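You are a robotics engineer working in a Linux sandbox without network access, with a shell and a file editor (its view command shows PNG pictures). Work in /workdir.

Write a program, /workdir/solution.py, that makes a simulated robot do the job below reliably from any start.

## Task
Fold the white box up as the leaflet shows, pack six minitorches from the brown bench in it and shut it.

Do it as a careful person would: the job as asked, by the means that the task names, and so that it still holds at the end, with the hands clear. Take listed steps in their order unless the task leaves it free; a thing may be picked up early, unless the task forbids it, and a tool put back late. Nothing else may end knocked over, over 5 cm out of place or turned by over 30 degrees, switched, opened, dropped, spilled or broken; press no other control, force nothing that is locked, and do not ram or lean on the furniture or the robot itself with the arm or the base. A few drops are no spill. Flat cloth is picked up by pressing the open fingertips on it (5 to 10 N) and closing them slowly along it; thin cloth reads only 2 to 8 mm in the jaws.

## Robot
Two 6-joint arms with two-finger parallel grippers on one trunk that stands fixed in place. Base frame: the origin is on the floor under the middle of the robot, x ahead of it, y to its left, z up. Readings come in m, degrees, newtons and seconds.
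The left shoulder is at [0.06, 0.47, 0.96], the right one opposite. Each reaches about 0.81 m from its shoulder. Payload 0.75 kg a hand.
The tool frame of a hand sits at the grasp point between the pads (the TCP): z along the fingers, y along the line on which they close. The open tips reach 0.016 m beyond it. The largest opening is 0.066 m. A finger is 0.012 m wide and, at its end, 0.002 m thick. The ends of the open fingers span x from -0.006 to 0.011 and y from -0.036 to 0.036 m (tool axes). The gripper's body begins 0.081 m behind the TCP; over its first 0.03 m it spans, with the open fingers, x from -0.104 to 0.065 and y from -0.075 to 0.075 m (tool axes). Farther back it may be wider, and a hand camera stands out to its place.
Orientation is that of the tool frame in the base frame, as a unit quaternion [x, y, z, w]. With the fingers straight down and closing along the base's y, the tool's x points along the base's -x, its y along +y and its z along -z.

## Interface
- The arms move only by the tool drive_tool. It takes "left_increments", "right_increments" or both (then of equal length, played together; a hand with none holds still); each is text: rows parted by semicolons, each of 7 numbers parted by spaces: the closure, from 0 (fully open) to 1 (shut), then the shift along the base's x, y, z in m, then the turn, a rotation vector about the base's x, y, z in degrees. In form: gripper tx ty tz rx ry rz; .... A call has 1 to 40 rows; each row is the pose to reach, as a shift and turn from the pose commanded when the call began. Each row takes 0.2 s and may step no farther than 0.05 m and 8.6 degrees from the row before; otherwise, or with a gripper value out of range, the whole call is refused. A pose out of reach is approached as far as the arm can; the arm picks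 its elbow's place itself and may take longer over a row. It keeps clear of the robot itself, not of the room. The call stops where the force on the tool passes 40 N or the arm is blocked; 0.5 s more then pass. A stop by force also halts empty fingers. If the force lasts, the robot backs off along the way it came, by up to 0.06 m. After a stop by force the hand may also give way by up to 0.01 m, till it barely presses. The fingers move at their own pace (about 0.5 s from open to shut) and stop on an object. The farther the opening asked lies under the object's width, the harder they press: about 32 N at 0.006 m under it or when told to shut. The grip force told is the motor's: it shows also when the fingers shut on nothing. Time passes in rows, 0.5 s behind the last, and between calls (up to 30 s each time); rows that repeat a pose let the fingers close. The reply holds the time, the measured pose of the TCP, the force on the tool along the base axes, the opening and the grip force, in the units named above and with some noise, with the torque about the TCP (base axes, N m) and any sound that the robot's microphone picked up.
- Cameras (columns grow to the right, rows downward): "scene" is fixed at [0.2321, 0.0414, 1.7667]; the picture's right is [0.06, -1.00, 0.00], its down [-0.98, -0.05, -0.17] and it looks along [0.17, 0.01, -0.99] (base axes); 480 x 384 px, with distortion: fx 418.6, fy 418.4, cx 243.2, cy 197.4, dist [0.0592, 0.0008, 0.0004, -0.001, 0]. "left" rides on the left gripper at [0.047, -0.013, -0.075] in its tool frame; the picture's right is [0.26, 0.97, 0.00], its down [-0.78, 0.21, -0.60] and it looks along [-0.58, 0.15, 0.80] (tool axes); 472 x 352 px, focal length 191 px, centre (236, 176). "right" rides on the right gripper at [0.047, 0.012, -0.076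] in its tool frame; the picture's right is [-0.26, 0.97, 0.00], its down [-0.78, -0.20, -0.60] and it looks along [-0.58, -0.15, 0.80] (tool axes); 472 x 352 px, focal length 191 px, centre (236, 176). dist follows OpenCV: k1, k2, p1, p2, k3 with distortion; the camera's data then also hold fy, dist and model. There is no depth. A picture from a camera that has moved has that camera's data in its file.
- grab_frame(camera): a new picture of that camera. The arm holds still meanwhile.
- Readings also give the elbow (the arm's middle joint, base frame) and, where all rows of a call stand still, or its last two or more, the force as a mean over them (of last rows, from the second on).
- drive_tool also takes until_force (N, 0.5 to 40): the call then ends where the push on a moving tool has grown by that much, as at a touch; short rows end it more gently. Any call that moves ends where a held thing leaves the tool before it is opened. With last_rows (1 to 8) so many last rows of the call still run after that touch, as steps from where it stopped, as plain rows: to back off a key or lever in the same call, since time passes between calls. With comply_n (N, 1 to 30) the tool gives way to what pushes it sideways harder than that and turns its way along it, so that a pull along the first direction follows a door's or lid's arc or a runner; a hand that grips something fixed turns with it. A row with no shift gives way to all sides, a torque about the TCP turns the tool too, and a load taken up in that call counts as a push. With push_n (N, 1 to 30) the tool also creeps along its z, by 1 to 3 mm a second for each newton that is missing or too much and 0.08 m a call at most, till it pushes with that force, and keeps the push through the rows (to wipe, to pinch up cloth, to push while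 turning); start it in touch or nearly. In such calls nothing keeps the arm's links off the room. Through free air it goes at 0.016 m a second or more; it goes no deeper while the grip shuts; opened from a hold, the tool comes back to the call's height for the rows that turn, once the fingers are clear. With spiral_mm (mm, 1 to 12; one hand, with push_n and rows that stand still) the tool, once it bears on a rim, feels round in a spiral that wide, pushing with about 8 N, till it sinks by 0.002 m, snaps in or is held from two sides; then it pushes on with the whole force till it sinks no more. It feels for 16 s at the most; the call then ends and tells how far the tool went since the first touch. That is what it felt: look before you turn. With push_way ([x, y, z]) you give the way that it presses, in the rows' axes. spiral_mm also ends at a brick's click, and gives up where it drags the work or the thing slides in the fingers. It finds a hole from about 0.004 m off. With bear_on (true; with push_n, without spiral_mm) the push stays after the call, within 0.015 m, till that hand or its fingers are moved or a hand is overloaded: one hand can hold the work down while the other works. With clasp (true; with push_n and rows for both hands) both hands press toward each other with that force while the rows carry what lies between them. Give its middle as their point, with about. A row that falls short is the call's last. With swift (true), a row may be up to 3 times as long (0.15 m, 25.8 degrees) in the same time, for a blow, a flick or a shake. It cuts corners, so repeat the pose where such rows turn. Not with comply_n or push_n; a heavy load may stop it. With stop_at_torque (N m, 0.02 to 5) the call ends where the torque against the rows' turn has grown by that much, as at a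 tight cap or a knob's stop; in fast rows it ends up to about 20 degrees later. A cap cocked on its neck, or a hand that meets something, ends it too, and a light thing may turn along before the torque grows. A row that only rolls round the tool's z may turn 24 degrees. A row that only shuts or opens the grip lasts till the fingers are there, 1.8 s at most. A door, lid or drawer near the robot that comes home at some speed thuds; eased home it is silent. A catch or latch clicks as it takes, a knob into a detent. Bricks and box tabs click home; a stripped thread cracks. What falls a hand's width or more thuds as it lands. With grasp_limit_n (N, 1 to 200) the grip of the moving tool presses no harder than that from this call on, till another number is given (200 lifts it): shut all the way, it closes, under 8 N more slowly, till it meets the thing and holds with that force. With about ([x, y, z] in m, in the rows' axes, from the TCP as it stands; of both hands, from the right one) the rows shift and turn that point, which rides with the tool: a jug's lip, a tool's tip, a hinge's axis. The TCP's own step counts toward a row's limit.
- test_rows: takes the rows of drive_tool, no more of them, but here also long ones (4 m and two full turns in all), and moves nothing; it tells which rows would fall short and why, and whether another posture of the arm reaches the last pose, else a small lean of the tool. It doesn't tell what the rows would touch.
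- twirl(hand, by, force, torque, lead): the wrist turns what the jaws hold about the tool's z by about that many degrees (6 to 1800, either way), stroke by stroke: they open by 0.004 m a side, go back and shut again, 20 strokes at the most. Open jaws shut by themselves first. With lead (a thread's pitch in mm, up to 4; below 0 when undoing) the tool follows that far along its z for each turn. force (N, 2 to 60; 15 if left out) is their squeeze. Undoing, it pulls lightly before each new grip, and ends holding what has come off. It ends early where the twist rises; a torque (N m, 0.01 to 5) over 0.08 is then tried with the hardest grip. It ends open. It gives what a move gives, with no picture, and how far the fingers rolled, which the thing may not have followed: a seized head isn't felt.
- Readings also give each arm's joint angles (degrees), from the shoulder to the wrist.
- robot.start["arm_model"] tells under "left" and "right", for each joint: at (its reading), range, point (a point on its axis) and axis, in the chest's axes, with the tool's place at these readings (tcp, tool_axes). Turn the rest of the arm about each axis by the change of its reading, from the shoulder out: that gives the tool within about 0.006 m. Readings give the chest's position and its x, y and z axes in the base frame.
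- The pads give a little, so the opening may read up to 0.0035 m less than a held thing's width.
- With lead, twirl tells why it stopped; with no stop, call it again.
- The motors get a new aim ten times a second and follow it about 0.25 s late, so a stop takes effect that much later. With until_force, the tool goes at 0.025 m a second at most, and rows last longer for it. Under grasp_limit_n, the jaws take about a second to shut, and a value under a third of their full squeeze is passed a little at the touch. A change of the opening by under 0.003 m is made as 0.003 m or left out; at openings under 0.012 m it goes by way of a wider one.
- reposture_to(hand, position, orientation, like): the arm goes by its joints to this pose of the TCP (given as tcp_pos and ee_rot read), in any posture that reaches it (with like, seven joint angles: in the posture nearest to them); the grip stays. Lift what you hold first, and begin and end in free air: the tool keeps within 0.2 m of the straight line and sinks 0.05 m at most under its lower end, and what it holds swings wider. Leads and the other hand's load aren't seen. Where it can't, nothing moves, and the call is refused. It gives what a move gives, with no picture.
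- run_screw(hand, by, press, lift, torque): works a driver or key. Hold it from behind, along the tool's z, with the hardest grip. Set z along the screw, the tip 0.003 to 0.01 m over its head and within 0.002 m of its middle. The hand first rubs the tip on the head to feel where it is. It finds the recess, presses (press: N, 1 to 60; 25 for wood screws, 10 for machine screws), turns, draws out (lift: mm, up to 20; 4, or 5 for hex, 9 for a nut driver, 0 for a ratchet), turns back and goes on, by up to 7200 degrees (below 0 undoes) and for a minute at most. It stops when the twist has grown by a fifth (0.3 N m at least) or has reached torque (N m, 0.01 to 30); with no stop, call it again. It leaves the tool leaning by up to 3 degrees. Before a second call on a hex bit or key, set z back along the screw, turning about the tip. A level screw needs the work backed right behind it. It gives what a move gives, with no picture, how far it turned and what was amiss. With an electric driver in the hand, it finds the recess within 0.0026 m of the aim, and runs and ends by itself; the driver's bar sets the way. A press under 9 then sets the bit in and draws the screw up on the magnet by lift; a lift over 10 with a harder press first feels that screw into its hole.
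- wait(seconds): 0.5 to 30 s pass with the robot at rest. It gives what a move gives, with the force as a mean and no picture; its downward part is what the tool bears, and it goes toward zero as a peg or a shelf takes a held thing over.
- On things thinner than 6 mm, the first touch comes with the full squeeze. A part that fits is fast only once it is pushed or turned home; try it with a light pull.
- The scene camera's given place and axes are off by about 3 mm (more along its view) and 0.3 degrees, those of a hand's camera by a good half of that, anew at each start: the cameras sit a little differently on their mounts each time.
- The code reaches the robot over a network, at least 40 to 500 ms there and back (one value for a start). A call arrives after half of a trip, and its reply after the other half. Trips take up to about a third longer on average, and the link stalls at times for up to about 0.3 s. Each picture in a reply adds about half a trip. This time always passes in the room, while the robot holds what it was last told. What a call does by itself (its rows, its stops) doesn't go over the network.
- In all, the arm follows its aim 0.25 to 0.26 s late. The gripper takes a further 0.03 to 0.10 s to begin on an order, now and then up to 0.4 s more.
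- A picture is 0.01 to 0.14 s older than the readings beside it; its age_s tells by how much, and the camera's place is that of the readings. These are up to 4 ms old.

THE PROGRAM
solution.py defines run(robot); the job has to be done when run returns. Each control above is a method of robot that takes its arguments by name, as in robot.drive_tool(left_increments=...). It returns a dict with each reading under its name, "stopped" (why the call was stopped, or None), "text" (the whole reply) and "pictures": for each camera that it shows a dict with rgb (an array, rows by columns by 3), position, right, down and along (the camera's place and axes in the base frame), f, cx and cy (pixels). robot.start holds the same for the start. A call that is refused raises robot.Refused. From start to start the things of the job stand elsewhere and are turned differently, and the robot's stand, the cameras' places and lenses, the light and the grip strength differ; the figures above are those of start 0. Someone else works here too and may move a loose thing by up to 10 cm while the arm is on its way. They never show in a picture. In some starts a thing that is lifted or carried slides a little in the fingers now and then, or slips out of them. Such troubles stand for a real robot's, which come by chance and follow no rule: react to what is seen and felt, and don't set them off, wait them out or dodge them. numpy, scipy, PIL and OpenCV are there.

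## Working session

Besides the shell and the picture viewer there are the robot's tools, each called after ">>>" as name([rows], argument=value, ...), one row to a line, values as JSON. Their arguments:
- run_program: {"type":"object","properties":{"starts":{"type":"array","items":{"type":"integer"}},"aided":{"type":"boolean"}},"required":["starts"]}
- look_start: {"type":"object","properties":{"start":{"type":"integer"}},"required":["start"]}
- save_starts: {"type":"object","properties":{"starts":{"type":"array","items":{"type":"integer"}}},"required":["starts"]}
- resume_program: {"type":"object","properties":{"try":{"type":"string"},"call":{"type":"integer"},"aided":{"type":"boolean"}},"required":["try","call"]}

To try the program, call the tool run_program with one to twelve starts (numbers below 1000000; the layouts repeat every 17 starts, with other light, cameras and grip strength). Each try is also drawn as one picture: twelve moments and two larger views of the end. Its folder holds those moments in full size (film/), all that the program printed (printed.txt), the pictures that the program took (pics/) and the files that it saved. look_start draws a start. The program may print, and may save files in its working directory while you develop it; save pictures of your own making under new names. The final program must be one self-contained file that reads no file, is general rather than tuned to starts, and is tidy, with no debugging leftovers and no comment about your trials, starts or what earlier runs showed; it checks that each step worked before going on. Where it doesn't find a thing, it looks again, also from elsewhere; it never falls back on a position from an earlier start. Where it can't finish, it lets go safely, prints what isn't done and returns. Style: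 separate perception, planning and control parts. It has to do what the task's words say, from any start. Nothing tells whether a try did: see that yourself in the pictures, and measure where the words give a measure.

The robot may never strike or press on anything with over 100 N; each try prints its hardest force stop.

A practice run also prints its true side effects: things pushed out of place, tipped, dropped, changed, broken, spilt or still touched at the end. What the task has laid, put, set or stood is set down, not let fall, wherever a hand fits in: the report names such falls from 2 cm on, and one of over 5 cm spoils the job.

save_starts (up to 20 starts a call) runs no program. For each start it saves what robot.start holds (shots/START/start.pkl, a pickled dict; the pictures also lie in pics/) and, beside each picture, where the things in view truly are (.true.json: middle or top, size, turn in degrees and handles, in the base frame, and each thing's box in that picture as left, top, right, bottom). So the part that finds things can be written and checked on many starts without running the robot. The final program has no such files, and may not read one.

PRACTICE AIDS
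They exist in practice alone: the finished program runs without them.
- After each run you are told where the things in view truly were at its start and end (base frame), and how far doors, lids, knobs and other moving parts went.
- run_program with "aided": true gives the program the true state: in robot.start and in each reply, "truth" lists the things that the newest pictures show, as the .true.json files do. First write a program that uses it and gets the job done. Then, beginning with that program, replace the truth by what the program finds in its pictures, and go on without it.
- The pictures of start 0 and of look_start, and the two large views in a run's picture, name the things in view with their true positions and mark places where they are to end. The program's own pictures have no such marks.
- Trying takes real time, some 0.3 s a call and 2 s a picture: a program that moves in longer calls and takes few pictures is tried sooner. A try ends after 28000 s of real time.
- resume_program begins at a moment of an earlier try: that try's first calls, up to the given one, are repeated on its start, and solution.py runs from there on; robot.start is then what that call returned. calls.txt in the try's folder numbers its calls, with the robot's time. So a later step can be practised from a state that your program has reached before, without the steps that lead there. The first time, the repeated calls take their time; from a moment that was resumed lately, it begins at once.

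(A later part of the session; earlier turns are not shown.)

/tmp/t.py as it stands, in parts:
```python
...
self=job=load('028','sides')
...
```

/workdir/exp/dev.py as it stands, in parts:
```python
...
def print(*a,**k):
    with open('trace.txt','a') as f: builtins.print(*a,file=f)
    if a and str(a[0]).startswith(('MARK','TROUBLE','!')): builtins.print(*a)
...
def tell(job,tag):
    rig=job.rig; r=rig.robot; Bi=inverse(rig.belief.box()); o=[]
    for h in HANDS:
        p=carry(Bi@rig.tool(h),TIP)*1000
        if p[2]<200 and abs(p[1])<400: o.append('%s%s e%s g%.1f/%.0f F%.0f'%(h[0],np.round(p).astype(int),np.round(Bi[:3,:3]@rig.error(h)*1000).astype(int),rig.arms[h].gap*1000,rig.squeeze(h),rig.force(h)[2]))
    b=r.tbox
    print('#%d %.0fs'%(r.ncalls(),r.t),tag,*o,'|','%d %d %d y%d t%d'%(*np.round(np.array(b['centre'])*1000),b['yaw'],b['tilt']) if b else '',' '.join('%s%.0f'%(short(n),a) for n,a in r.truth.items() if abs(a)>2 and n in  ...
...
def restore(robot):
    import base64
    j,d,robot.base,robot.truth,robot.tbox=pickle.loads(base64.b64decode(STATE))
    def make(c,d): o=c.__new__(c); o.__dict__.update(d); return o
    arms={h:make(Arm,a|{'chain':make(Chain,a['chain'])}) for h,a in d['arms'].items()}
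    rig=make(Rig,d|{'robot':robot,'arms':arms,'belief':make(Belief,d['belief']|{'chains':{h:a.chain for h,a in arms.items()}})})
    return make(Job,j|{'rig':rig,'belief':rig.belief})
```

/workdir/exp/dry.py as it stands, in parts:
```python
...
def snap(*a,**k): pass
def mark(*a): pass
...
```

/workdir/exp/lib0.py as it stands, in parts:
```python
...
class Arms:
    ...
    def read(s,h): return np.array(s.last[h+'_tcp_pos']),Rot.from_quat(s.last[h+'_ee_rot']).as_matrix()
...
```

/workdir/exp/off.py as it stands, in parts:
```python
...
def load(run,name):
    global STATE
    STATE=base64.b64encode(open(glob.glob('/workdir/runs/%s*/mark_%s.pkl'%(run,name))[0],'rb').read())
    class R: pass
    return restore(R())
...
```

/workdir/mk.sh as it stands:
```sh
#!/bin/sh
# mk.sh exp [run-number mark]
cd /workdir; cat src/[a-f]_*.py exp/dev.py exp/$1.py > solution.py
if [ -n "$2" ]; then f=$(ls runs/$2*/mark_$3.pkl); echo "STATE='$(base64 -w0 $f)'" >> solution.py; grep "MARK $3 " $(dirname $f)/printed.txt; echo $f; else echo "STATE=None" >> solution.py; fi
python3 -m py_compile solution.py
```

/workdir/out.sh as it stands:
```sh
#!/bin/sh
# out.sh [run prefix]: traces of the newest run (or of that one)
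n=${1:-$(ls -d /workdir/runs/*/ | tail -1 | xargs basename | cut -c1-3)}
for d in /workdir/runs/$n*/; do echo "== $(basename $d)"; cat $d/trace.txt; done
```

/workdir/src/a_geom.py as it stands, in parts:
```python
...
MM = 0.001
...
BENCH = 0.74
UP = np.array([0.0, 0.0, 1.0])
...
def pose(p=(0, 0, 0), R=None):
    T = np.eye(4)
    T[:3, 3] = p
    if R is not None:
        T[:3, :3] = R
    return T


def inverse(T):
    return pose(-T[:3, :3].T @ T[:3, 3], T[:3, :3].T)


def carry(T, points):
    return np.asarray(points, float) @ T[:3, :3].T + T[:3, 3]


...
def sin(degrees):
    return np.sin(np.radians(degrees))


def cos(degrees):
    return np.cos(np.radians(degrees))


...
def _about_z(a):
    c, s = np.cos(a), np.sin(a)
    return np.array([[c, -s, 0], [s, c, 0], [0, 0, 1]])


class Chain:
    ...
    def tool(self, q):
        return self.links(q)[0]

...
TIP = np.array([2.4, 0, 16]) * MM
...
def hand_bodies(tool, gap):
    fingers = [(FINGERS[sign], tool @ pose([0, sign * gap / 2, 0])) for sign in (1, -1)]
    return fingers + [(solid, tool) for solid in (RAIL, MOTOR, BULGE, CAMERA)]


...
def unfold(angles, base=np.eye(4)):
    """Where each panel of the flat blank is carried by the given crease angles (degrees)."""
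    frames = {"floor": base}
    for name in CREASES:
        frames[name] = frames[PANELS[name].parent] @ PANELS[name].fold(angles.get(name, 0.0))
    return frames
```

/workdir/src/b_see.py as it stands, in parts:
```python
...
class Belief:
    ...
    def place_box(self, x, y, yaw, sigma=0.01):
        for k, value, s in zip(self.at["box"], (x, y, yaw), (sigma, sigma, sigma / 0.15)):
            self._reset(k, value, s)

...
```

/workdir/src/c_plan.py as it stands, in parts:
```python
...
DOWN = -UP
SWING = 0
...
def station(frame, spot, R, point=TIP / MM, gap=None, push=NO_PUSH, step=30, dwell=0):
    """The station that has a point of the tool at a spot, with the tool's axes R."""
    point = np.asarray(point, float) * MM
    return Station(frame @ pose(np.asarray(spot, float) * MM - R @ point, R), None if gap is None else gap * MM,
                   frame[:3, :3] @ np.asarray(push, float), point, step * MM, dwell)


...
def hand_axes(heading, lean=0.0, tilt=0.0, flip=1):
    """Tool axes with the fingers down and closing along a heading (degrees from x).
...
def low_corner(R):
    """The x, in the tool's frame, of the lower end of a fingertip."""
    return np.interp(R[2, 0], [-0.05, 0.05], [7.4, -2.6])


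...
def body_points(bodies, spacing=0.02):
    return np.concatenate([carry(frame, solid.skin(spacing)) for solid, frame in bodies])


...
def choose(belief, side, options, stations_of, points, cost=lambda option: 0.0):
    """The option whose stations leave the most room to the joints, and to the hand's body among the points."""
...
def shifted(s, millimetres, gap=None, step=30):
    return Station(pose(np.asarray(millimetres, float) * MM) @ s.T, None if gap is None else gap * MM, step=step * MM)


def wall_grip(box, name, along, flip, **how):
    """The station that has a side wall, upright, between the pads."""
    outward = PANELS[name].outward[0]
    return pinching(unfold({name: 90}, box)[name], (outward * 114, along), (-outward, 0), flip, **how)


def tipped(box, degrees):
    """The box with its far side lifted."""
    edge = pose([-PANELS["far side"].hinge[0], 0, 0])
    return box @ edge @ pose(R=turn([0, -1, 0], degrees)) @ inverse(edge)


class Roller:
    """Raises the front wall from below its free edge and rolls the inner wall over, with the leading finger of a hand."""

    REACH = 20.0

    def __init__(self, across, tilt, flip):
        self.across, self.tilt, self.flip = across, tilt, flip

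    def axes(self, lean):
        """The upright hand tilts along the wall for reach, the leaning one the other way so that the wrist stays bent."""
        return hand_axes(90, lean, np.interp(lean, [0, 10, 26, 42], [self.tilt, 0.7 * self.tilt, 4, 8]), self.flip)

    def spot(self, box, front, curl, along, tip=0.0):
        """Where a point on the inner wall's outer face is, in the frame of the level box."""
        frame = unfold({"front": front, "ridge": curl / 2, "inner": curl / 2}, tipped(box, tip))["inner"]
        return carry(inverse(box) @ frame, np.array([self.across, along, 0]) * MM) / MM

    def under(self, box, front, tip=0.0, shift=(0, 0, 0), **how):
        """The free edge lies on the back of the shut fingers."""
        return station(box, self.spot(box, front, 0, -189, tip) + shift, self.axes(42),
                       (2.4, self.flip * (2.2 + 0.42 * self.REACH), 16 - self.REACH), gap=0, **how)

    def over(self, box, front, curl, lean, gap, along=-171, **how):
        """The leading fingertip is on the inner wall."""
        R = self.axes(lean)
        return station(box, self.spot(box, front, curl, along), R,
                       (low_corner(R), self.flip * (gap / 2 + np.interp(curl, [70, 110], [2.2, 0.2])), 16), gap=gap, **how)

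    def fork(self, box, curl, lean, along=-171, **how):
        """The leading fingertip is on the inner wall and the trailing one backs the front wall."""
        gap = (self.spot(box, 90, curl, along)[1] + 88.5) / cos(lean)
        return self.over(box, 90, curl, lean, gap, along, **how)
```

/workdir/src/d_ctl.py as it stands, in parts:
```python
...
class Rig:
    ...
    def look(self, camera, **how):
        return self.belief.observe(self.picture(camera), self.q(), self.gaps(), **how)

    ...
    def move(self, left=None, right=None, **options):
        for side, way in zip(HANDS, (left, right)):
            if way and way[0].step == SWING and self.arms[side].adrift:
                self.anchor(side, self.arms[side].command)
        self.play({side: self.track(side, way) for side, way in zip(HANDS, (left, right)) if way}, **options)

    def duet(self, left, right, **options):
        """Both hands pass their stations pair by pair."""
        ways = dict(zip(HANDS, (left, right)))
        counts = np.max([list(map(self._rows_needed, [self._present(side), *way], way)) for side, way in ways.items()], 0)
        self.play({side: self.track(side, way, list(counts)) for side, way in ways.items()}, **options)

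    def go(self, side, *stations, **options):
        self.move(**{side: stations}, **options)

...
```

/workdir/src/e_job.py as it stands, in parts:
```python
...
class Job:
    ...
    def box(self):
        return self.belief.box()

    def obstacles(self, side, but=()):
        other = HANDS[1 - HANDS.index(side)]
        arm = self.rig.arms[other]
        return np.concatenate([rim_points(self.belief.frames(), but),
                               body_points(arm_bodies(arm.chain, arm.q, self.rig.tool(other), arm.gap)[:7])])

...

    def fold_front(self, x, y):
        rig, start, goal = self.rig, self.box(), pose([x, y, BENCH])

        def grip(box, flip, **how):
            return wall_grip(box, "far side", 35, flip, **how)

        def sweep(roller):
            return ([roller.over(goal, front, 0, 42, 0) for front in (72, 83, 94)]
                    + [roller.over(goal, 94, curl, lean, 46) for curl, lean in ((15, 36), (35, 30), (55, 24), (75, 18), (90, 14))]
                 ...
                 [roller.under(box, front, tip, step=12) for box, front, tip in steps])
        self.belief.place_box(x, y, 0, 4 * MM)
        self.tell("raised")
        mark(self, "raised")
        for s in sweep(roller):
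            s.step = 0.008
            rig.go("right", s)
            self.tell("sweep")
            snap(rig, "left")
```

```bash
cd /workdir && ./out.sh
```

```text
== 030_start0
#77 183s held l[120  -1  85] e[ 3 -1  2] g39.8/0 F-5 r[ -60 -174    7] e[ 0 -2  2] g0.0/25 F18 | 383 218 742 y0 t0 NS65 FS69
#78 188s took far back ear l[101 114  27] e[0 0 2] g2.2/20 F-1 r[ -60 -174    7] e[ 0 -2  2] g0.0/26 F19 | 384 217 742 y0 t0 FS89
#79 197s bent l[80 53 28] e[-2 -6  2] g2.2/19 F4 r[ -60 -174    7] e[ 0 -2  2] g0.0/25 F17 | 385 217 742 y0 t0 FS89 FBE140
#80 201s free l[75 87 85] e[-2 -2  0] g25.5/0 F-6 r[ -60 -174    7] e[ 0 -2  2] g0.0/25 F19 | 385 217 742 y-1 t0 FS69 FBE78
#81 208s took far front ear l[ 102 -114   28] e[0 0 2] g2.2/20 F-1 r[ -60 -174    7] e[ 0 -2  2] g0.0/25 F18 | 385 217 742 y-1 t0 NS65 FS90 FBE78
#82 217s bent l[ 81 -63  28] e[ 0 -4  2] g2.2/20 F1 r[ -60 -174    7] e[ 0 -2  2] g0.0/25 F18 | 381 219 742 y1 t0 NS65 FS90 FBE78 FFE140
#83 221s free l[ 77 -89  86] e[0 0 0] g26.3/0 F-5 r[ -60 -174    7] e[ 0 -2  2] g0.0/25 F18 | 380 219 742 y1 t0 NS65 FS69 FBE78 FFE78
#85 226s held l[ 78 -88 148] e[1 0 2] g26.3/0 F-4 r[  65 -173    7] e[ 0 -1  2] g0.0/25 F16 | 380 220 742 y1 t0 NS65 FS69 FBE78 FFE78
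#86 232s took near back ear l[-104  115   25] e[-3  1 -1] g2.2/20 F4 r[  65 -173    7] e[ 0 -1  2] g0.0/25 F18 | 382 220 741 y1 t0 NS91 FFE78
#87 241s bent l[-81  59  26] e[1 0 0] g2.2/19 F-5 r[  65 -173    7] e[ 0 -1  2] g0.0/25 F17 | 384 220 742 y0 t0 NS90 NBE139 FBE78 FFE78
#88 245s free l[-76  87  86] e[ 1 -1  0] g26.3/0 F-5 r[  65 -173    7] e[ 0 -1  2] g0.0/25 F16 | 383 220 742 y0 t0 NS66 NBE77 FBE78 FFE78
#89 253s took near front ear l[-103 -115   27] e[-1 -1  1] g2.2/20 F2 r[  65 -173    7] e[ 0 -1  2] g0.0/25 F18 | 383 220 742 y0 t0 NS89 NBE77 FS69 FFE78
#90 261s bent l[-82 -58  27] e[-1  1  1] g2.2/19 F-3 r[  65 -174    7] e[ 0 -2  2] g0.0/25 F16 | 383 220 742 y0 t0 NS90 NBE77 NFE139 FFE78
#91 265s free l[-76 -88  86] e[1 0 0] g26.0/0 F-5 r[  66 -174    7] e[ 1 -2  2] g0.0/25 F16 | 383 220 742 y0 t0 NS66 NBE77 NFE77 FS69 FFE78
MARK ears 92
  see scene 0.87 [383.8 221.5] -0.1 NS67(4) NFE78(4) NBE78(4) FS72(1) FFE79(3) FBE79(3)
1 {'across': 20, 'tilt': -30, 'flip': 1}
#94 274s gripped l[103  35  16] e[1 0 2] g2.0/24 F1 r[  12 -209   63] e[-1  0  1] g0.0/26 F-5 | 385 220 742 y0 t0 NBE77 FS90 FBE78
#95 276s lifted l[90 36 69] e[0 1 0] g2.0/24 F-5 r[  11 -210    7] e[-1 -1  0] g0.0/26 F6 | 379 220 772 y1 t13 NBE77 FS92 FBE78
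#96 278s under l[90 36 70] e[0 1 0] g2.0/24 F-3 r[   9 -185   28] e[ 1 -3 -1] g0.0/25 F-8 | 380 220 772 y1 t14 NBE77 front2 FS92 FBE78
#97 282s raised l[130  52  26] e[29 17 12] g3.1/28 F4 r[  25 -148   58] e[  8 -11  -8] g0.0/25 F0 | 371 172 750 y-4 t4 NBE77 back4 front18 ridge11 inner10 FS89 FBE78
MARK raised 97
#98 283s sweep l[134  54  26] e[32 19 12] g3.1/29 F2 r[  27 -129   76] e[ 12 -13  -4] g0.0/26 F2 | 375 175 750 y-5 t4 NBE77 back4 front29 ridge14 inner13 FS90 FBE78
#100 285s sweep l[134  53  26] e[33 18 12] g3.1/28 F2 r[  24 -108   86] e[ 9 -7  2] g0.0/25 F4 | 376 175 749 y-5 t3 NBE77 back3 front49 ridge9 inner8 FS91 FBE78
#102 286s sweep l[134  53  26] e[33 18 12] g2.8/28 F2 r[ 21 -91  84] e[ 6 -7 -1] g0.0/25 F3 | 377 174 749 y-4 t3 NS66 back3 front63 ridge7 inner5 FS92 FBE78
#104 288s sweep l[135  53  25] e[33 18 12] g2.8/27 F2 r[ 20 -98  71] e[ 5 -4  1] g45.9/0 F3 | 377 171 750 y-3 t4 NS64 back3 front75 ridge5 inner4 FS92 FBE78
#106 289s sweep l[135  53  25] e[33 18 12] g2.5/27 F1 r[ 20 -89  69] e[ 5 -4  2] g45.9/0 F2 | 377 171 750 y-3 t4 NS64 back3 front84 ridge4 inner3 FS92 FBE78
#108 291s sweep l[137  55  26] e[35 20 12] g2.5/26 F0 r[ 25 -84  63] e[ 6 -6  2] g45.4/0 F5 | 380 172 749 y-2 t3 NS64 back2 front91 ridge4 inner2 FS92 FBE78
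#110 292s sweep l[140  61  25] e[39 26 11] g2.5/27 F-0 r[ 29 -80  56] e[ 4 -6  2] g45.1/0 F6 | 383 179 746 y-2 t3 NS64 front91 ridge5 FS92 FBE78
#112 293s sweep l[142  64  25] e[40 29 12] g2.8/27 F0 r[ 31 -76  58] e[ 6 -4  9] g44.8/0 F9 | 385 183 746 y-2 t2 NS64 front91 ridge8 inner3 FS91 FBE78
#114 295s sweep l[142  64  25] e[40 29 11] g2.5/27 F-2 r[ 31 -73  60] e[ 7 -2 14] g36.1/0 F11 | 385 182 746 y-2 t2 NS64 front91 ridge10 inner6 FS92 FBE78
#116 296s sweep l[142  65  24] e[40 30 10] g2.8/27 F-2 r[ 34 -73  58] e[ 9 -1 19] g34.2/0 F13 | 385 183 747 y-1 t3 NS64 front91 ridge13 inner8 FS92 FBE78
#118 298s sweep l[140  63  24] e[39 28 10] g2.8/28 F-1 r[ 33 -78  41] e[ 9 -5  8] g29.7/0 F8 | 383 182 746 y-2 t2 NS64 back-2 front91 ridge13 inner10 FS92 FBE77
#120 299s sweep l[140  62  24] e[39 27 10] g2.8/28 F-1 r[ 35 -81  37] e[10 -4 10] g23.8/0 F8 | 383 182 746 y-2 t2 NS64 back-2 front91 ridge11 inner8 FS92 FBE77
#122 301s sweep l[139  60  24] e[37 25 10] g2.8/28 F-1 r[ 33 -83  33] e[ 9 -4  9] g17.1/0 F8 | 382 181 746 y-3 t2 NS64 back-2 front91 ridge8 inner6 FS92 FBE77
#124 302s sweep l[136  55  24] e[35 20 10] g2.8/28 F-1 r[ 33 -85  35] e[ 8 -1 12] g10.1/0 F8 | 379 177 746 y-3 t2 NS64 front91 ridge9 inner8 FS92 FBE77
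```

```bash
cd /workdir && cat > exp/raw.py <<'E'
import pickle,sys,glob,numpy as np
d=glob.glob('/workdir/runs/%s*'%sys.argv[1])[0]; base=int(sys.argv[2]); k=base-1
for n,a,r in pickle.load(open(d+'/log.pkl','rb')):
    if n=='note': continue
    k+=1
    if int(sys.argv[3])<=k<=int(sys.argv[4]) and n!='grab_frame':
        print(k,n[:5],r['time_s'],*['%s %s F%s T%s'%(h[0],np.round(np.array(r[h+'_tcp_pos'])*1000),r[h+'_wrist_force'],r[h+'_wrist_torque']) for h in('left','right')],r['stopped'])
        if len(sys.argv)>5: print(a); print([l for l in r['text'].split('\n') if not l.startswith(('left_','right_','truth'))])
E
python3 exp/raw.py 030 76 94 102; python3 exp/raw.py 030 76 97 97 1; ls runs/030_start0/pics; cat mont.py
```

```text
94 drive 274.0 l [487. 262. 773.] F[11.4, -4.5, 0.7] T[0.14, 0.14, -0.15] r [400.   2. 814.] F[10.2, 9.0, -4.7] T[-0.1, 0.11, 0.01] None
95 drive 275.9 l [470. 263. 825.] F[9.1, -4.6, -4.7] T[0.14, 0.19, -0.04] r [399.   1. 758.] F[-9.2, -7.8, 5.5] T[-0.07, 0.12, 0.01] None
96 drive 278.0 l [470. 263. 826.] F[9.4, -4.8, -3.3] T[0.01, 0.22, -0.05] r [397.  26. 780.] F[11.7, 10.7, -8.0] T[0.09, -0.15, -0.05] None
97 drive 281.7 l [475. 208. 783.] F[-9.5, 8.4, 4.2] T[-0.03, 0.47, -0.24] r [375.  -8. 810.] F[-6.3, -11.7, 0.0] T[0.07, -0.12, -0.1] None
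98 drive 283.2 l [478. 209. 783.] F[-2.2, 4.4, 2.5] T[0.28, 0.39, -0.28] r [376.  11. 828.] F[-4.6, -11.2, 2.0] T[0.06, -0.13, -0.04] None
100 drive 284.8 l [479. 209. 783.] F[-2.3, 5.2, 1.9] T[0.35, 0.22, -0.37] r [374.  32. 837.] F[-8.2, -14.0, 3.9] T[0.09, -0.11, -0.02] None
102 drive 286.3 l [479. 209. 783.] F[-2.5, 3.7, 1.6] T[0.15, 0.16, -0.37] r [371.  49. 836.] F[-9.5, -14.9, 2.6] T[0.06, -0.1, -0.02] None
97 drive 281.7 l [475. 208. 783.] F[-9.5, 8.4, 4.2] T[-0.03, 0.47, -0.24] r [375.  -8. 810.] F[-6.3, -11.7, 0.0] T[0.07, -0.12, -0.1] None
{'left_increments': '1.000000 0.006081 0.001981 -0.015277 0.362833 3.234002 0.040190;1.000000 0.009429 0.001887 -0.023495 0.330536 5.750505 -0.004756;1.000000 0.012045 0.001800 -0.031951 0.300862 8.265985 -0.047548;1.000000 0.014671 0.001721 -0.040424 0.272580 10.779808 -0.089019;1.000000 0.016690 0.001638 -0.049944 0.243546 13.544989 -0.132978;1.000000 0.018716 0.001564 -0.059487 0.215780 16.308798 -0.175930;1.000000 0.009843 -0.011015 -0.055405 0.109516 16.108106 -0.083248;1.000000 0.004534 -0.021262 -0.054646 0.084467 16.026615 -0.099873;1.000000 0.000956 -0.032550 -0.057336 0.133082 16.080685 -0.105074;1.000000 -0.005151 -0.042395 -0.059472 0.272709 16.277879 -0.097092;1.000000 -0.010709 -0.052569 -0.059444 0.288562 16.266610 -0.105341;1.000000 -0.016278 -0.062762 -0.059406 0.297415 16.257596 -0.109598;1.000000 -0.021896 -0.073025 -0.059360 0.282741 16.262232 -0.098886;1.000000 -0.004756 -0.065022 -0.052818 -0.776197 14.341694 0.633508;1.000000 0.009606 -0.059126 -0.045694 -1.719874 12.529576 1.506246', 'right_increments': '1.000000 0.002922 0.005815 0.010227 0.604415 -0.582235 -0.003143;1.000000 0.002755 0.008488 0.015636 0.618649 -0.583629 -0.006250;1.000000 0.001227 0.009785 0.002172 -0.556823 0.558732 -0.010473;1.000000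 0.002682 0.014160 0.006108 -0.546470 0.552387 -0.014425;1.000000 0.005543 0.020749 0.009155 -0.531481 0.542826 -0.019520;1.000000 0.008399 0.027331 0.012205 -0.516024 0.533362 -0.024397;1.000000 0.007397 0.014915 0.024987 0.310911 -0.386532 -0.293355;1.000000 0.001829 0.004625 0.024031 0.262124 -0.369243 -0.282384;1.000000 -0.003742 -0.005662 0.023095 0.214364 -0.351744 -0.270361;1.000000 -0.009314 -0.015947 0.022179 0.167577 -0.334084 -0.257487;1.000000 -0.014888 -0.026230 0.021283 0.121714 -0.316316 -0.243927;1.000000 -0.020463 -0.036511 0.020408 0.076729 -0.298493 -0.229823;1.000000 -0.026038 -0.046791 0.019551 0.032570 -0.280674 -0.215298;1.000000 -0.029445 -0.035229 0.016360 -0.635441 0.626273 0.103224;1.000000 -0.029268 -0.026285 0.023500 -0.616510 0.620253 0.096148'}
['time_s: 281.7', "left joints allow a turn about the tool's z of: [290.0, -50.0]", "right joints allow a turn about the tool's z of: [170.0, -170.0]", 'chest position: [-0.0001, -0.0001, 0.9601]', 'chest axes: [[1.0, 0.0, 0.0], [0.0, 1.0, 0.0], [0.0, 0.0, 1.0]]']
123_scene.json
123_scene.png
130_left.json
130_left.png
132_left.json
132_left.png
134_left.json
134_left.png
136_left.json
136_left.png
138_left.json
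138_left.png
140_left.json
140_left.png
142_left.json
142_left.png
144_left.json
144_left.png
146_left.json
146_left.png
148_left.json
148_left.png
151_left.json
151_left.png
153_left.json
153_left.png
155_left.json
155_left.png
157_left.json
157_left.png
import sys,glob
from PIL import Image, ImageDraw
def mont(files,out,cols=4,scale=1.0,rot=False,crop=None):
    ims=[Image.open(f).convert('RGB') for f in files]
    if crop: ims=[i.crop(crop) for i in ims]
    if rot: ims=[i.rotate(180) for i in ims]
    w=int(max(i.width for i in ims)*scale);h=int(max(i.height for i in ims)*scale)
    rows=(len(ims)+cols-1)//cols
    W=Image.new('RGB',(w*cols,h*rows))
    for k,i in enumerate(ims):
        i=i.resize((int(i.width*scale),int(i.height*scale)),Image.LANCZOS)
        ImageDraw.Draw(i).text((3,3),files[k].split('/')[-1],fill=(255,255,0))
        W.paste(i,((k%cols)*w,(k//cols)*h))
    W.save(out)
if __name__=='__main__':
    import argparse
    p=argparse.ArgumentParser();p.add_argument('files',nargs='+');p.add_argument('-o',default='v/a.png');p.add_argument('-c',type=int,default=4);p.add_argument('-s',type=float,default=1);p.add_argument('-r',action='store_true');p.add_argument('--crop',type=int,nargs=4)
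    a=p.parse_args();mont(a.files,a.o,a.c,a.s,a.r,a.crop)
```

View /workdir/runs/030_start0/film/11_303s.png

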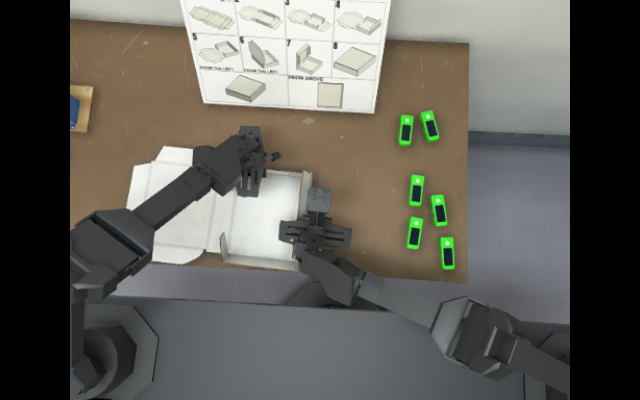

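```bash
cd /workdir && python3 - <<'E'
p='src/c_plan.py'; s=open(p).read()
s=s.replace("frame[:3, :3] @ np.asarray(push, float), point","np.asarray(push, float), point")
open(p,'w').write(s)
p='src/e_job.py'; s=open(p).read()
s=s.replace('''            snap(rig, "left")\n''','')
open(p,'w').write(s)
E
cat > exp/e14.py <<'E'
def main(robot):
    job=restore(robot); rig=job.rig
    job.look('scene')
    job.fold_front(0.345,0.15)
    snap(rig,'right'); snap(rig,'left')
E
./mk.sh e14 030_start0 ears
```

```text
MARK ears 92
runs/030_start0/mark_ears.pkl
```

>>> resume_program(try="030_start0", call=92, aided=true)

```text
start 0: the program ran to its end; ended at 299 s after 21 calls; force stops 0; side effects: sample box inner is still touched; sample box right side is still touched; picture: runs/031_start0/film.png
truly, at the start (base frame, m): white box middle [0.453, 0.084, 0.741], turned 4.0 degrees; minitorch middle [0.413, -0.22, 0.749], turned 10.0 degrees; white box inside top [0.453, 0.086, 0.743], turned 4.0 degrees; minitorch middle [0.619, -0.194, 0.749], turned 16.0 degrees; minitorch middle [0.356, -0.164, 0.749], turned -7.0 degrees; minitorch middle [0.314, -0.24, 0.749], turned 4.0 degrees; minitorch middle [0.605, -0.136, 0.749], turned -3.0 degrees; minitorch middle [0.457, -0.165, 0.749], turned -4.0 degrees; white box left side middle [0.328, 0.075, 0.741], turned to 0.0 degrees (shut 90.0, open 0.0); white box left back ear middle [0.32, 0.184, 0.741], turned to 0.0 degrees (shut 90.0, open 0.0); white box left front ear middle [0.336, -0.038, 0.741], turned to -0.0 degrees (shut 90.0, open 0.0); white box back wall middle [0.445, 0.194, 0.741], turned to -0.0 degrees (shut 90.0, open 0.0); white box front wall middle [0.462, -0.026,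 0.741], turned to -0.0 degrees (shut 90.0, open 0.0); white box left lid wing middle [0.321, 0.294, 0.741], turned to 0.0 degrees (shut 90.0, open 0.0); white box wall top middle [0.464, -0.054, 0.741], turned to -0.0 degrees (shut 90.0, open 0.0); white box inner wall middle [0.466, -0.081, 0.741], turned to -0.0 degrees (shut 90.0, open 0.0)
truly, at the end (base frame, m): white box middle [0.353, 0.163, 0.741], turned -1.0 degrees; minitorch middle [0.413, -0.22, 0.749], turned 10.0 degrees; white box inside top [0.353, 0.165, 0.743], turned -1.0 degrees; minitorch middle [0.619, -0.194, 0.749], turned 16.0 degrees; minitorch middle [0.356, -0.164, 0.749], turned -7.0 degrees; minitorch middle [0.314, -0.24, 0.749], turned 4.0 degrees; minitorch middle [0.605, -0.136, 0.749], turned -3.0 degrees; minitorch middle [0.457, -0.165, 0.749], turned -4.0 degrees; white box inner wall middle [0.352, 0.096, 0.795], turned to 7.6 degrees (shut 90.0, open 0.0); white box wall top middle [0.352, 0.069, 0.789], turned to 84.0 degrees (shut 90.0, open 0.0); white box right side middle [0.454, 0.162, 0.766], turned to 90.2 degrees (shut 90.0, open 0.0); white box front wall middle [0.352, 0.071, 0.765], turned to 77.4 degrees (shut 90.0, open 0.0); white box right back ear middle [0.429, 0.251, 0.765], turned to 77.5 degrees (shut 90.0, open 0.0); white box back wall middle [0.354, 0.274, 0.742], turned to 0.1 degrees (shut 90.0, open 0.0); white box left side middle [0.246, 0.164, 0.765], turned to 78.1 degrees (shut 90.0, open 0.0); white box right lid wing middle [0.47, 0.381, 0.742], turned to 0.4 degrees (shut 90.0, open 0.0)
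truly, parts that move: white box left side turns from 90 (shut) to 0 (open) degrees: 0 at the start, 0 to 91.1 on the way, 78.1 at the end; white box left back ear turns from 90 (shut) to 0 (open) degrees: 0 at the start, 0 to 138.9 on the way, 77.1 at the end; white box left front ear turns from 90 (shut) to 0 (open) degrees: -0 at the start, -0.2 to 139.4 on the way, 77.3 at the end; white box back wall turns from 90 (shut) to 0 (open) degrees: -0 at the start, -0.3 to 0.2 on the way, 0.1 at the end; white box front wall turns from 90 (shut) to 0 (open) degrees: -0 at the start, -0.5 to 91.5 on the way, 77.4 at the end; white box left lid wing turns from 90 (shut) to 0 (open) degrees: 0 at the start, 0 to 0 on the way, 0 at the end; white box wall top turns from 90 (shut) to 0 (open) degrees: -0 at the start, -0.2 to 84 on the way, 84 at the end; white box inner wall turns from 90 (shut) to 0 (open) degrees: -0 at the start, -0 to 11.2 on the way, 7.6 at the end
MARK raised 97
```

```bash
cd /workdir && ./out.sh
```

```text
== 031_start0
  see scene 0.87 [383.8 221.5] -0.1 NS67(4) NFE78(4) NBE78(4) FS72(1) FFE79(3) FBE79(3)
1 {'across': 20, 'tilt': -30, 'flip': 1}
#94 274s gripped l[102  36  15] e[1 1 2] g2.0/25 F-0 r[  12 -208   63] e[0 0 1] g0.0/25 F-5 | 385 220 742 y0 t0 NBE77 FS90 FBE78
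#95 276s lifted l[90 35 68] e[ 0  0 -1] g2.0/26 F-5 r[  10 -209    7] e[-3 -1  0] g0.0/25 F5 | 379 219 772 y1 t13 NBE77 FS92 FBE78
#96 278s under l[90 35 70] e[0 0 1] g2.0/25 F-3 r[   9 -185   27] e[ 1 -3 -2] g0.0/25 F-10 | 379 219 773 y1 t14 NBE77 front2 FS92 FBE78
#97 281s raised l[110  49  15] e[ 9 14  1] g2.2/26 F20 r[  19 -145   58] e[ 2 -8 -8] g0.0/25 F1 | 353 163 741 y-1 t0 NBE77 front32 ridge11 inner10 FS90 FBE78
MARK raised 97
#98 283s sweep l[110  49  15] e[ 8 14  1] g2.2/26 F19 r[  19 -124   76] e[ 4 -8 -5] g0.0/25 F1 | 353 163 741 y-1 t0 NBE77 front50 ridge9 inner8 FS90 FBE78
#99 284s sweep l[110  49  15] e[ 8 14  1] g2.2/26 F20 r[  19 -106   84] e[ 4 -6  0] g0.0/26 F2 | 353 163 741 y-1 t0 NBE77 front63 ridge8 inner7 FS90 FBE78
#100 285s sweep l[110  49  15] e[ 8 14  1] g2.2/26 F19 r[ 19 -90  84] e[ 4 -6 -1] g0.0/25 F2 | 353 163 741 y-1 t0 NS64 front75 ridge7 inner6 FS90 FBE78
#101 287s sweep l[110  49  15] e[ 8 14  1] g2.2/26 F20 r[ 18 -97  72] e[ 3 -3  2] g45.9/0 F4 | 353 163 741 y-1 t0 NS64 front85 ridge6 inner5 FS90 FBE78
#102 288s sweep l[110  49  15] e[ 8 14  1] g2.2/26 F19 r[ 19 -89  70] e[ 4 -4  2] g45.9/0 F3 | 353 163 741 y-1 t0 NS64 front91 ridge8 inner6 FS90 FBE78
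#103 289s sweep l[110  49  15] e[ 8 14  1] g2.2/26 F20 r[ 28 -87  64] e[10 -9  2] g45.4/0 F6 | 353 163 741 y-1 t0 NS64 front91 ridge15 inner10 FS90 FBE78
#104 290s sweep l[110  49  15] e[ 8 14  1] g2.2/26 F18 r[ 29 -78  60] e[ 4 -4  5] g45.4/0 F8 | 353 163 741 y-1 t0 NS65 front91 ridge43 inner11 FS90 FBE78
#105 291s sweep l[110  49  15] e[ 8 14  1] g2.2/26 F20 r[ 28 -75  57] e[ 3 -2  9] g45.1/0 F9 | 353 163 741 y-1 t0 NS69 front91 ridge58 inner11 FS90 FBE78
#106 292s sweep l[110  49  15] e[ 8 14  1] g2.2/26 F19 r[ 28 -70  59] e[ 3  1 13] g35.8/0 F12 | 353 163 741 y-1 t0 NS72 front91 ridge62 inner9 FS90 FBE78
#107 293s sweep l[110  49  15] e[ 8 14  1] g2.2/26 F19 r[ 28 -69  57] e[ 4  3 19] g35.8/0 F14 | 353 163 741 y-1 t0 NS75 front92 ridge68 inner9 FS90 FBE78
#108 295s sweep l[110  49  15] e[ 9 14  1] g2.2/26 F18 r[ 28 -66  58] e[ 4  8 25] g29.4/0 F15 | 353 163 741 y-1 t0 NS76 front91 ridge69 inner9 FS90 FBE78
#109 296s sweep l[110  49  15] e[ 8 14  1] g2.2/26 F19 r[ 28 -64  58] e[ 4 13 31] g24.4/0 F16 | 353 163 741 y-1 t0 NS77 front91 ridge71 inner9 FS90 FBE78
#110 297s sweep l[110  49  15] e[ 8 14  1] g2.2/26 F19 r[ 28 -64  59] e[ 4 16 35] g17.9/2 F15 | 353 163 741 y-1 t0 NS78 front87 ridge75 inner9 FS90 FBE78
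#111 298s sweep l[110  49  15] e[ 8 14  1] g2.2/26 F19 r[ 28 -68  59] e[ 4 16 37] g10.4/1 F17 | 353 163 741 y-1 t0 NS78 front77 ridge84 inner8 FS90 FBE78
```

```bash
cd /workdir && python3 mont.py runs/031_start0/pics/*right.png runs/031_start0/pics/*left.png -c 2 -s 1.4 -o v/a.png; ls runs/031_start0/pics
```

```text
124_scene.json
124_scene.png
145_right.json
145_right.png
146_left.json
146_left.png
```

View /workdir/v/a.png

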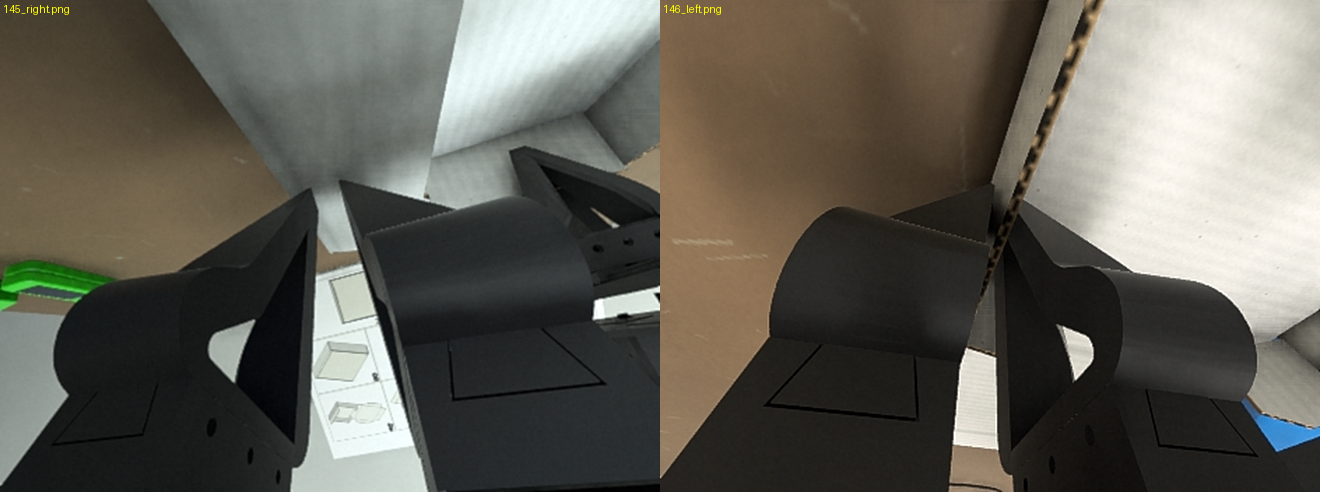

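```bash
cd /workdir && python3 - <<'E'
p='src/c_plan.py'; s=open(p).read()
s=s[:s.index('class Roller')]+'''class Roller:
    """Raises the front wall from below its free edge and rolls the inner wall over, with the leading finger of a hand."""

    REACH = 20.0
    ALONG = -175.0

    def __init__(self, across, tilt, flip):
        self.across, self.tilt, self.flip = across, tilt, flip

    def axes(self, lean):
        """The upright hand tilts along the wall for reach, the leaning one the other way so that the wrist stays bent."""
        return hand_axes(90, lean, np.interp(lean, [0, 10, 26, 42], [self.tilt, 0.7 * self.tilt, 4, 8]), self.flip)

    def spot(self, front, curl, along, tip=0.0):
        """Where a point on the inner wall's outer face is, in the frame of the level box; the ridge bends first."""
        ridge = np.interp(curl, [0, 20, 100, 180], [0, 11, 88, 90])
        frame = unfold({"front": front, "ridge": ridge, "inner": curl - ridge}, tipped(np.eye(4), tip))["inner"]
        return carry(frame, np.array([self.across, along, 0]) * MM) / MM

    def under(self, box, front, curl=0.0, tip=0.0, shift=(0, 0, 0), **how):
        """The free edge lies on the back of the shut fingers."""
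        return station(box, self.spot(front, curl, -189, tip) + shift, self.axes(42),
                       (2.4, self.flip * (2.2 + 0.42 * self.REACH), 16 - self.REACH), gap=0, **how)

    def over(self, box, front, curl, lean, gap, force, **how):
        """The leading fingertip pushes on the inner wall."""
        R, push = self.axes(lean), box[:3, :3] @ [0, sin(front + curl) * (curl < 120), cos(min(front + curl, 230))] * force
        return station(box, self.spot(front, curl, self.ALONG), R,
                       (low_corner(R), self.flip * (gap / 2 + np.interp(curl, [70, 110], [2.2, 0.2])), 16), gap, push, 8, **how)

    def fork(self, box, curl, lean, force, **how):
        """The leading fingertip is on the inner wall and the trailing one backs the front wall."""
        return self.over(box, 90, curl, lean, (self.spot(90, curl, self.ALONG)[1] + 88.5) / cos(lean), force, **how)
'''
open(p,'w').write(s)
p='src/e_job.py'; s=open(p).read()
s=s[:s.index('    def fold_front')]+'''    def follow_grip(self, side, box, held):
        """The box is where the hand has taken it; it was at box when the hand was at held."""
        T = self.rig.tool(side) @ inverse(held) @ box
        yaw = np.arctan2(T[1, 0] - T[0, 1], T[0, 0] + T[1, 1])
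        spot = carry(self.rig.tool(side), TIP) - _about_z(yaw) @ carry(inverse(box) @ held, TIP)
        self.belief.place_box(spot[0], spot[1], yaw, 3 * MM)

    def sweep(self, roller, box):
        return ([roller.over(box, front, 18, 42, 0, 1.5) for front in (66, 78, 91)]
                + [roller.over(box, 91, curl, lean, 52, 3) for curl, lean in ((30, 34), (45, 28), (60, 23), (75, 18), (90, 14))]
                + [roller.fork(box, curl, lean, 3) for curl, lean in ((105, 10), (120, 8), (135, 6), (150, 4), (165, 2), (180, 0))])

    def raise_front(self, x, y):
        rig, start, goal = self.rig, self.box(), pose([x, y, BENCH])

        def grip(box, flip, **how):
            return wall_grip(box, "far side", 35, flip, **how)

        flip = choose(self.belief, "left", (1, -1), lambda flip: [grip(start, flip), grip(goal, flip)], self.obstacles("left"),
                      lambda flip: 0.5 * grip(goal, flip).T[1, 0])
        rollers = [Roller(*option) for option in itertools.product((20,), (-10, -20, -30), (1, -1))]
        roller = choose(self.belief, "right", rollers, lambda roller: [roller.under(start, 0, 0, 16)] + self.sweep(roller, goal)[2::3],
                        body_points(hand_bodies(grip(goal, flip).T, 0)), lambda roller: abs(roller.tilt) / 60)
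        out = 12 * start[:3, 0]
        rig.move(left=[shifted(grip(start, flip), out + 70 * UP, 56, SWING), shifted(grip(start, flip), out), grip(start, flip, gap=14),
                       grip(start, flip, gap=0, dwell=2)],
                 right=[roller.under(start, 0, 0, 16, (0, -25, 50), step=SWING)], grasp_limit_n=30)
        self.tell("gripped")
        rig.move(left=[grip(tipped(start, 16), flip, step=12)], right=[roller.under(start, 0, 0, 16, (0, -25, -5))])
        self.tell("lifted")
        rig.go("right", roller.under(start, 0, 0, 16, (0, 0, -5), step=8), roller.under(start, 7, 6, 16, step=8))
        self.tell("under")
        steps = ((start, 15, 12, 11), (start, 25, 16, 6), (start, 35, 18, 1), (goal, 35, 18, 1))
        rig.duet([grip(tipped(box, tip), flip, step=12) for box, _, _, tip in steps],
                 [roller.under(box, front, curl, tip, step=12) for box, front, curl, tip in steps])
        rig.go("left", grip(goal, flip), grip(goal, flip, push=DOWN * 14))
        self.follow_grip("left", goal, grip(goal, flip).T)
        rig.go("right", roller.under(self.box(), 50, 18, step=10))
        self.tell("raised")
        print(self.belief.x[:3] * [1000, 1000, 57.3])
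        self.roller = roller
        mark(self, "raised")

    def roll_front(self):
        for s in self.sweep(self.roller, self.box()):
            self.rig.go("right", s)
            self.tell("sweep")
'''
open(p,'w').write(s)
E
cat > exp/e14.py <<'E'
def main(robot):
    job=restore(robot); rig=job.rig
    job.look('scene')
    job.raise_front(0.345,0.15); job.roll_front()
    snap(rig,'right')
E
./mk.sh e14 030_start0 ears;  python3 exp/dry.py | grep -E "BIG|CLEAR|time|Err"
```

```text
MARK ears 92
runs/030_start0/mark_ears.pkl
time 30 s
```

>>> resume_program(try="030_start0", call=92, aided=true)

```text
start 0: the program crashed; ended at 284 s after 7 calls; force stops 0; side effects: sample box inner is still touched; sample box right side is still touched; picture: runs/032_start0/film.png
truly, at the start (base frame, m): white box middle [0.453, 0.084, 0.741], turned 4.0 degrees; minitorch middle [0.413, -0.22, 0.749], turned 10.0 degrees; white box inside top [0.453, 0.086, 0.743], turned 4.0 degrees; minitorch middle [0.619, -0.194, 0.749], turned 16.0 degrees; minitorch middle [0.356, -0.164, 0.749], turned -7.0 degrees; minitorch middle [0.314, -0.24, 0.749], turned 4.0 degrees; minitorch middle [0.605, -0.136, 0.749], turned -3.0 degrees; minitorch middle [0.457, -0.165, 0.749], turned -4.0 degrees; white box left side middle [0.328, 0.075, 0.741], turned to 0.0 degrees (shut 90.0, open 0.0); white box left back ear middle [0.32, 0.184, 0.741], turned to 0.0 degrees (shut 90.0, open 0.0); white box left front ear middle [0.336, -0.038, 0.741], turned to -0.0 degrees (shut 90.0, open 0.0); white box back wall middle [0.445, 0.194, 0.741], turned to -0.0 degrees (shut 90.0, open 0.0); white box front wall middle [0.462, -0.026, 0.741], turned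 to -0.0 degrees (shut 90.0, open 0.0); white box left lid wing middle [0.321, 0.294, 0.741], turned to 0.0 degrees (shut 90.0, open 0.0); white box wall top middle [0.464, -0.054, 0.741], turned to -0.0 degrees (shut 90.0, open 0.0); white box inner wall middle [0.466, -0.081, 0.741], turned to -0.0 degrees (shut 90.0, open 0.0)
truly, at the end (base frame, m): white box middle [0.35, 0.158, 0.741], turned 0.0 degrees; white box inside top [0.35, 0.16, 0.743], turned 0.0 degrees; minitorch middle [0.619, -0.194, 0.749], turned 16.0 degrees; minitorch middle [0.356, -0.164, 0.749], turned -7.0 degrees; minitorch middle [0.314, -0.24, 0.749], turned 4.0 degrees; minitorch middle [0.605, -0.136, 0.749], turned -3.0 degrees; minitorch middle [0.457, -0.165, 0.749], turned -4.0 degrees; white box inner wall middle [0.349, 0.021, 0.793], turned to 12.7 degrees (shut 90.0, open 0.0); white box right side middle [0.453, 0.158, 0.766], turned to 87.6 degrees (shut 90.0, open 0.0); white box right back ear middle [0.427, 0.247, 0.766], turned to 77.5 degrees (shut 90.0, open 0.0); white box wall top middle [0.349, 0.028, 0.767], turned to 36.3 degrees (shut 90.0, open 0.0); white box front wall middle [0.349, 0.05, 0.753], turned to 27.7 degrees (shut 90.0, open 0.0); white box right front ear middle [0.423, 0.07, 0.767], turned to 80.2 degrees (shut 90.0, open 0.0); white box back wall middle [0.351, 0.269, 0.741], turned to 0.2 degrees (shut 90.0, open 0.0); white box left front ear middle [0.264, 0.069, 0.775], turned to 77.2 degrees (shut 90.0, open 0.0); white box right lid wing middle [0.467, 0.377, 0.742], turned to 0.4 degrees (shut 90.0, open 0.0)
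truly, parts that move: white box left side turns from 90 (shut) to 0 (open) degrees: 0 at the start, 0 to 65.9 on the way, 65.9 at the end; white box left back ear turns from 90 (shut) to 0 (open) degrees: 0 at the start, 0 to 77.2 on the way, 77.1 at the end; white box left front ear turns from 90 (shut) to 0 (open) degrees: -0 at the start, -0 to 77.3 on the way, 77.2 at the end; white box back wall turns from 90 (shut) to 0 (open) degrees: -0 at the start, -0.1 to 3.4 on the way, 0.2 at the end; white box front wall turns from 90 (shut) to 0 (open) degrees: -0 at the start, -0 to 27.7 on the way, 27.7 at the end; white box left lid wing turns from 90 (shut) to 0 (open) degrees: 0 at the start, 0 to 0 on the way, 0 at the end; white box wall top turns from 90 (shut) to 0 (open) degrees: -0 at the start, -0.2 to 36.3 on the way, 36.3 at the end; white box inner wall turns from 90 (shut) to 0 (open) degrees: -0 at the start, -0 to 12.7 on the way, 12.7 at the end
Traceback (most recent call last):
  File "solution.py", line 1329, in run
    try: main(r)
         ~~~~^^^
  File "solution.py", line 1346, in main
    job.raise_front(0.345,0.15); job.roll_front()
    ~~~~~~~~~~~~~~~^^^^^^^^^^^^
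  File "solution.py", line 1271, in raise_front
    mark(self, "raised")
    ~~~~^^^^^^^^^^^^^^^^
  File "solution.py", line 1334, in mark
    blob=pickle.dumps(({k:v for k,v in job.__dict__.items() if k not in('rig','belief')},rig.__dict__|{'robot':None,'reply':{k:v for k,v in rig.reply.items() if k not in('pictures','truth')},'arms':{h:a.__dict__|{'chain':a.chain.__dict__} for h,a in rig.arms.items()},'belief':{k:v for k,v in rig.belief.__dict__.items() if k!='chains'}},r.ncalls(),r.truth,r.tbox))
_pickle.PicklingError: Can't pickle <class '<run_path>.Roller'>: import of module '<run_path>' failed
```

```bash
cd /workdir && ./out.sh
```

```text
== 032_start0
  see scene 0.87 [383.8 221.5] -0.1 NS67(4) NFE78(4) NBE78(4) FS72(1) FFE79(4) FBE80(3)
#94 274s gripped l[103  35  16] e[2 0 2] g2.0/25 F-0 r[  12 -208   62] e[0 0 1] g0.0/25 F-5 | 386 220 742 y0 t0 NFE77 FS90 FBE78 FFE77
#95 276s lifted l[90 34 69] e[ 0 -1  0] g2.0/26 F-4 r[  10 -210    7] e[-2 -1  0] g0.0/25 F5 | 379 219 772 y1 t13 NFE77 FS92 FBE78 FFE77
#96 278s under l[90 35 70] e[1 0 0] g2.0/25 F-3 r[   8 -185   27] e[ 1 -3 -2] g0.0/25 F-8 | 379 219 773 y1 t14 NFE77 front3 FS92 FBE78 FFE78
#99 284s raised l[102  35  15] e[6 9 2] g2.2/26 F19 r[  18 -141   63] e[ 1 -7 -2] g0.0/25 F4 | 350 158 741 y0 t0 NFE77 front28 ridge36 inner13 FS88 FBE78 FFE80
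[351.2 158.3   0.3]
```

```bash
cd /workdir && python3 - <<'E'
p='src/c_plan.py'; s=open(p).read()
a=s.index('    def under'); b=s.index('    def over')
s=s[:a]+'''    def under(self, box, front, curl=0.0, tip=0.0, shift=(0, 0, 0), force=0.0, **how):
        """The free edge lies on the back of the shut fingers."""
        reach, lean = np.interp(front, [0, 40], [23, 16]), np.interp(front, [0, 25], [48, 56])
        return station(box, self.spot(front, curl, -189, tip) + shift, self.axes(lean),
                       (2.4, self.flip * (2.2 + 0.42 * reach), 16 - reach), 0, box[:3, :3] @ [0, 0.8, 0.6] * force, **how)

'''+s[b:]
s=s.replace("    REACH = 20.0\n","")
open(p,'w').write(s)
p='src/e_job.py'; s=open(p).read()
s=s.replace("[roller.over(box, front, 18, 42, 0, 1.5) for front in (66, 78, 91)]","[roller.over(box, front, 18, lean, 0, 2) for front, lean in ((50, 54), (64, 50), (78, 45), (91, 40))]")
s=s.replace("itertools.product((20,)","itertools.product((35,)").replace("0, 0, 16","0, 0, 22").replace("tipped(start, 16)","tipped(start, 22)")
a=s.index('        rig.go("right", roller.under(start, 0, 0, 22, (0, 0, -5)'); b=s.index('        self.tell("raised")')
s=s[:a]+'''        rig.go("right", roller.under(start, 0, 0, 22, (0, 0, -5), step=8), roller.under(start, 7, 6, 22, force=1, step=8))
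        self.tell("under")
        steps = ((start, 16, 10, 15), (start, 26, 13, 8), (start, 36, 15, 1), (goal, 36, 15, 1))
        rig.duet([grip(tipped(box, tip), flip, step=12, push=-1.5 * box[:3, 1]) for box, _, _, tip in steps],
                 [roller.under(box, front, curl, tip, force=2, step=12) for box, front, curl, tip in steps])
        self.tell("dragged")
        rig.go("left", grip(goal, flip, push=[0, -2, 0]), grip(goal, flip, push=[0, -2, -14]))
        self.follow_grip("left", goal, grip(goal, flip).T)
'''+s[b:]
s=s.replace("self.roller = roller","self.roller = roller.__dict__").replace("self.sweep(self.roller, self.box())","self.sweep(Roller(**self.roller), self.box())")
open(p,'w').write(s)
E
./mk.sh e14 030_start0 ears;  python3 exp/dry.py | grep -E "BIG|CLEAR|time|Err|right" | head -12
```

```text
MARK ears 92
runs/030_start0/mark_ears.pkl
   right 15 rows to [407.  15. 817.] q [41. 45. 80. 63. 47. -5.]
   right 2 rows to [407.  15. 762.] q [ 41.  52.  79.  68.  44. -12.]
   right 7 rows to [400.  42. 785.] q [ 43.  51.  76.  69.  44. -10.]
   right 16 rows to [376.  -3. 796.] q [ 40.  44.  93.  85.  46. -30.]
   right 3 rows to [375.  13. 813.] q [ 42.  42.  90.  79.  45. -22.]
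   right 3 rows to [375.  33. 823.] q [44. 43. 85. 69. 43. -9.]
   right 3 rows to [375.  53. 828.] q [47. 44. 77. 56. 44.  7.]
   right 3 rows to [375.  73. 827.] q [50. 48. 67. 45. 47. 21.]
   right 5 rows to [375.  59. 810.] q [50. 48. 68. 37. 47. 27.]
   right 2 rows to [375.  66. 806.] q [52. 51. 61. 26. 52. 38.]
   right 2 rows to [381.  72. 800.] q [55. 53. 56. 16. 53. 48.]
   right 2 rows to [385.  76. 794.] q [58. 54. 54.  2. 53. 59.]
```

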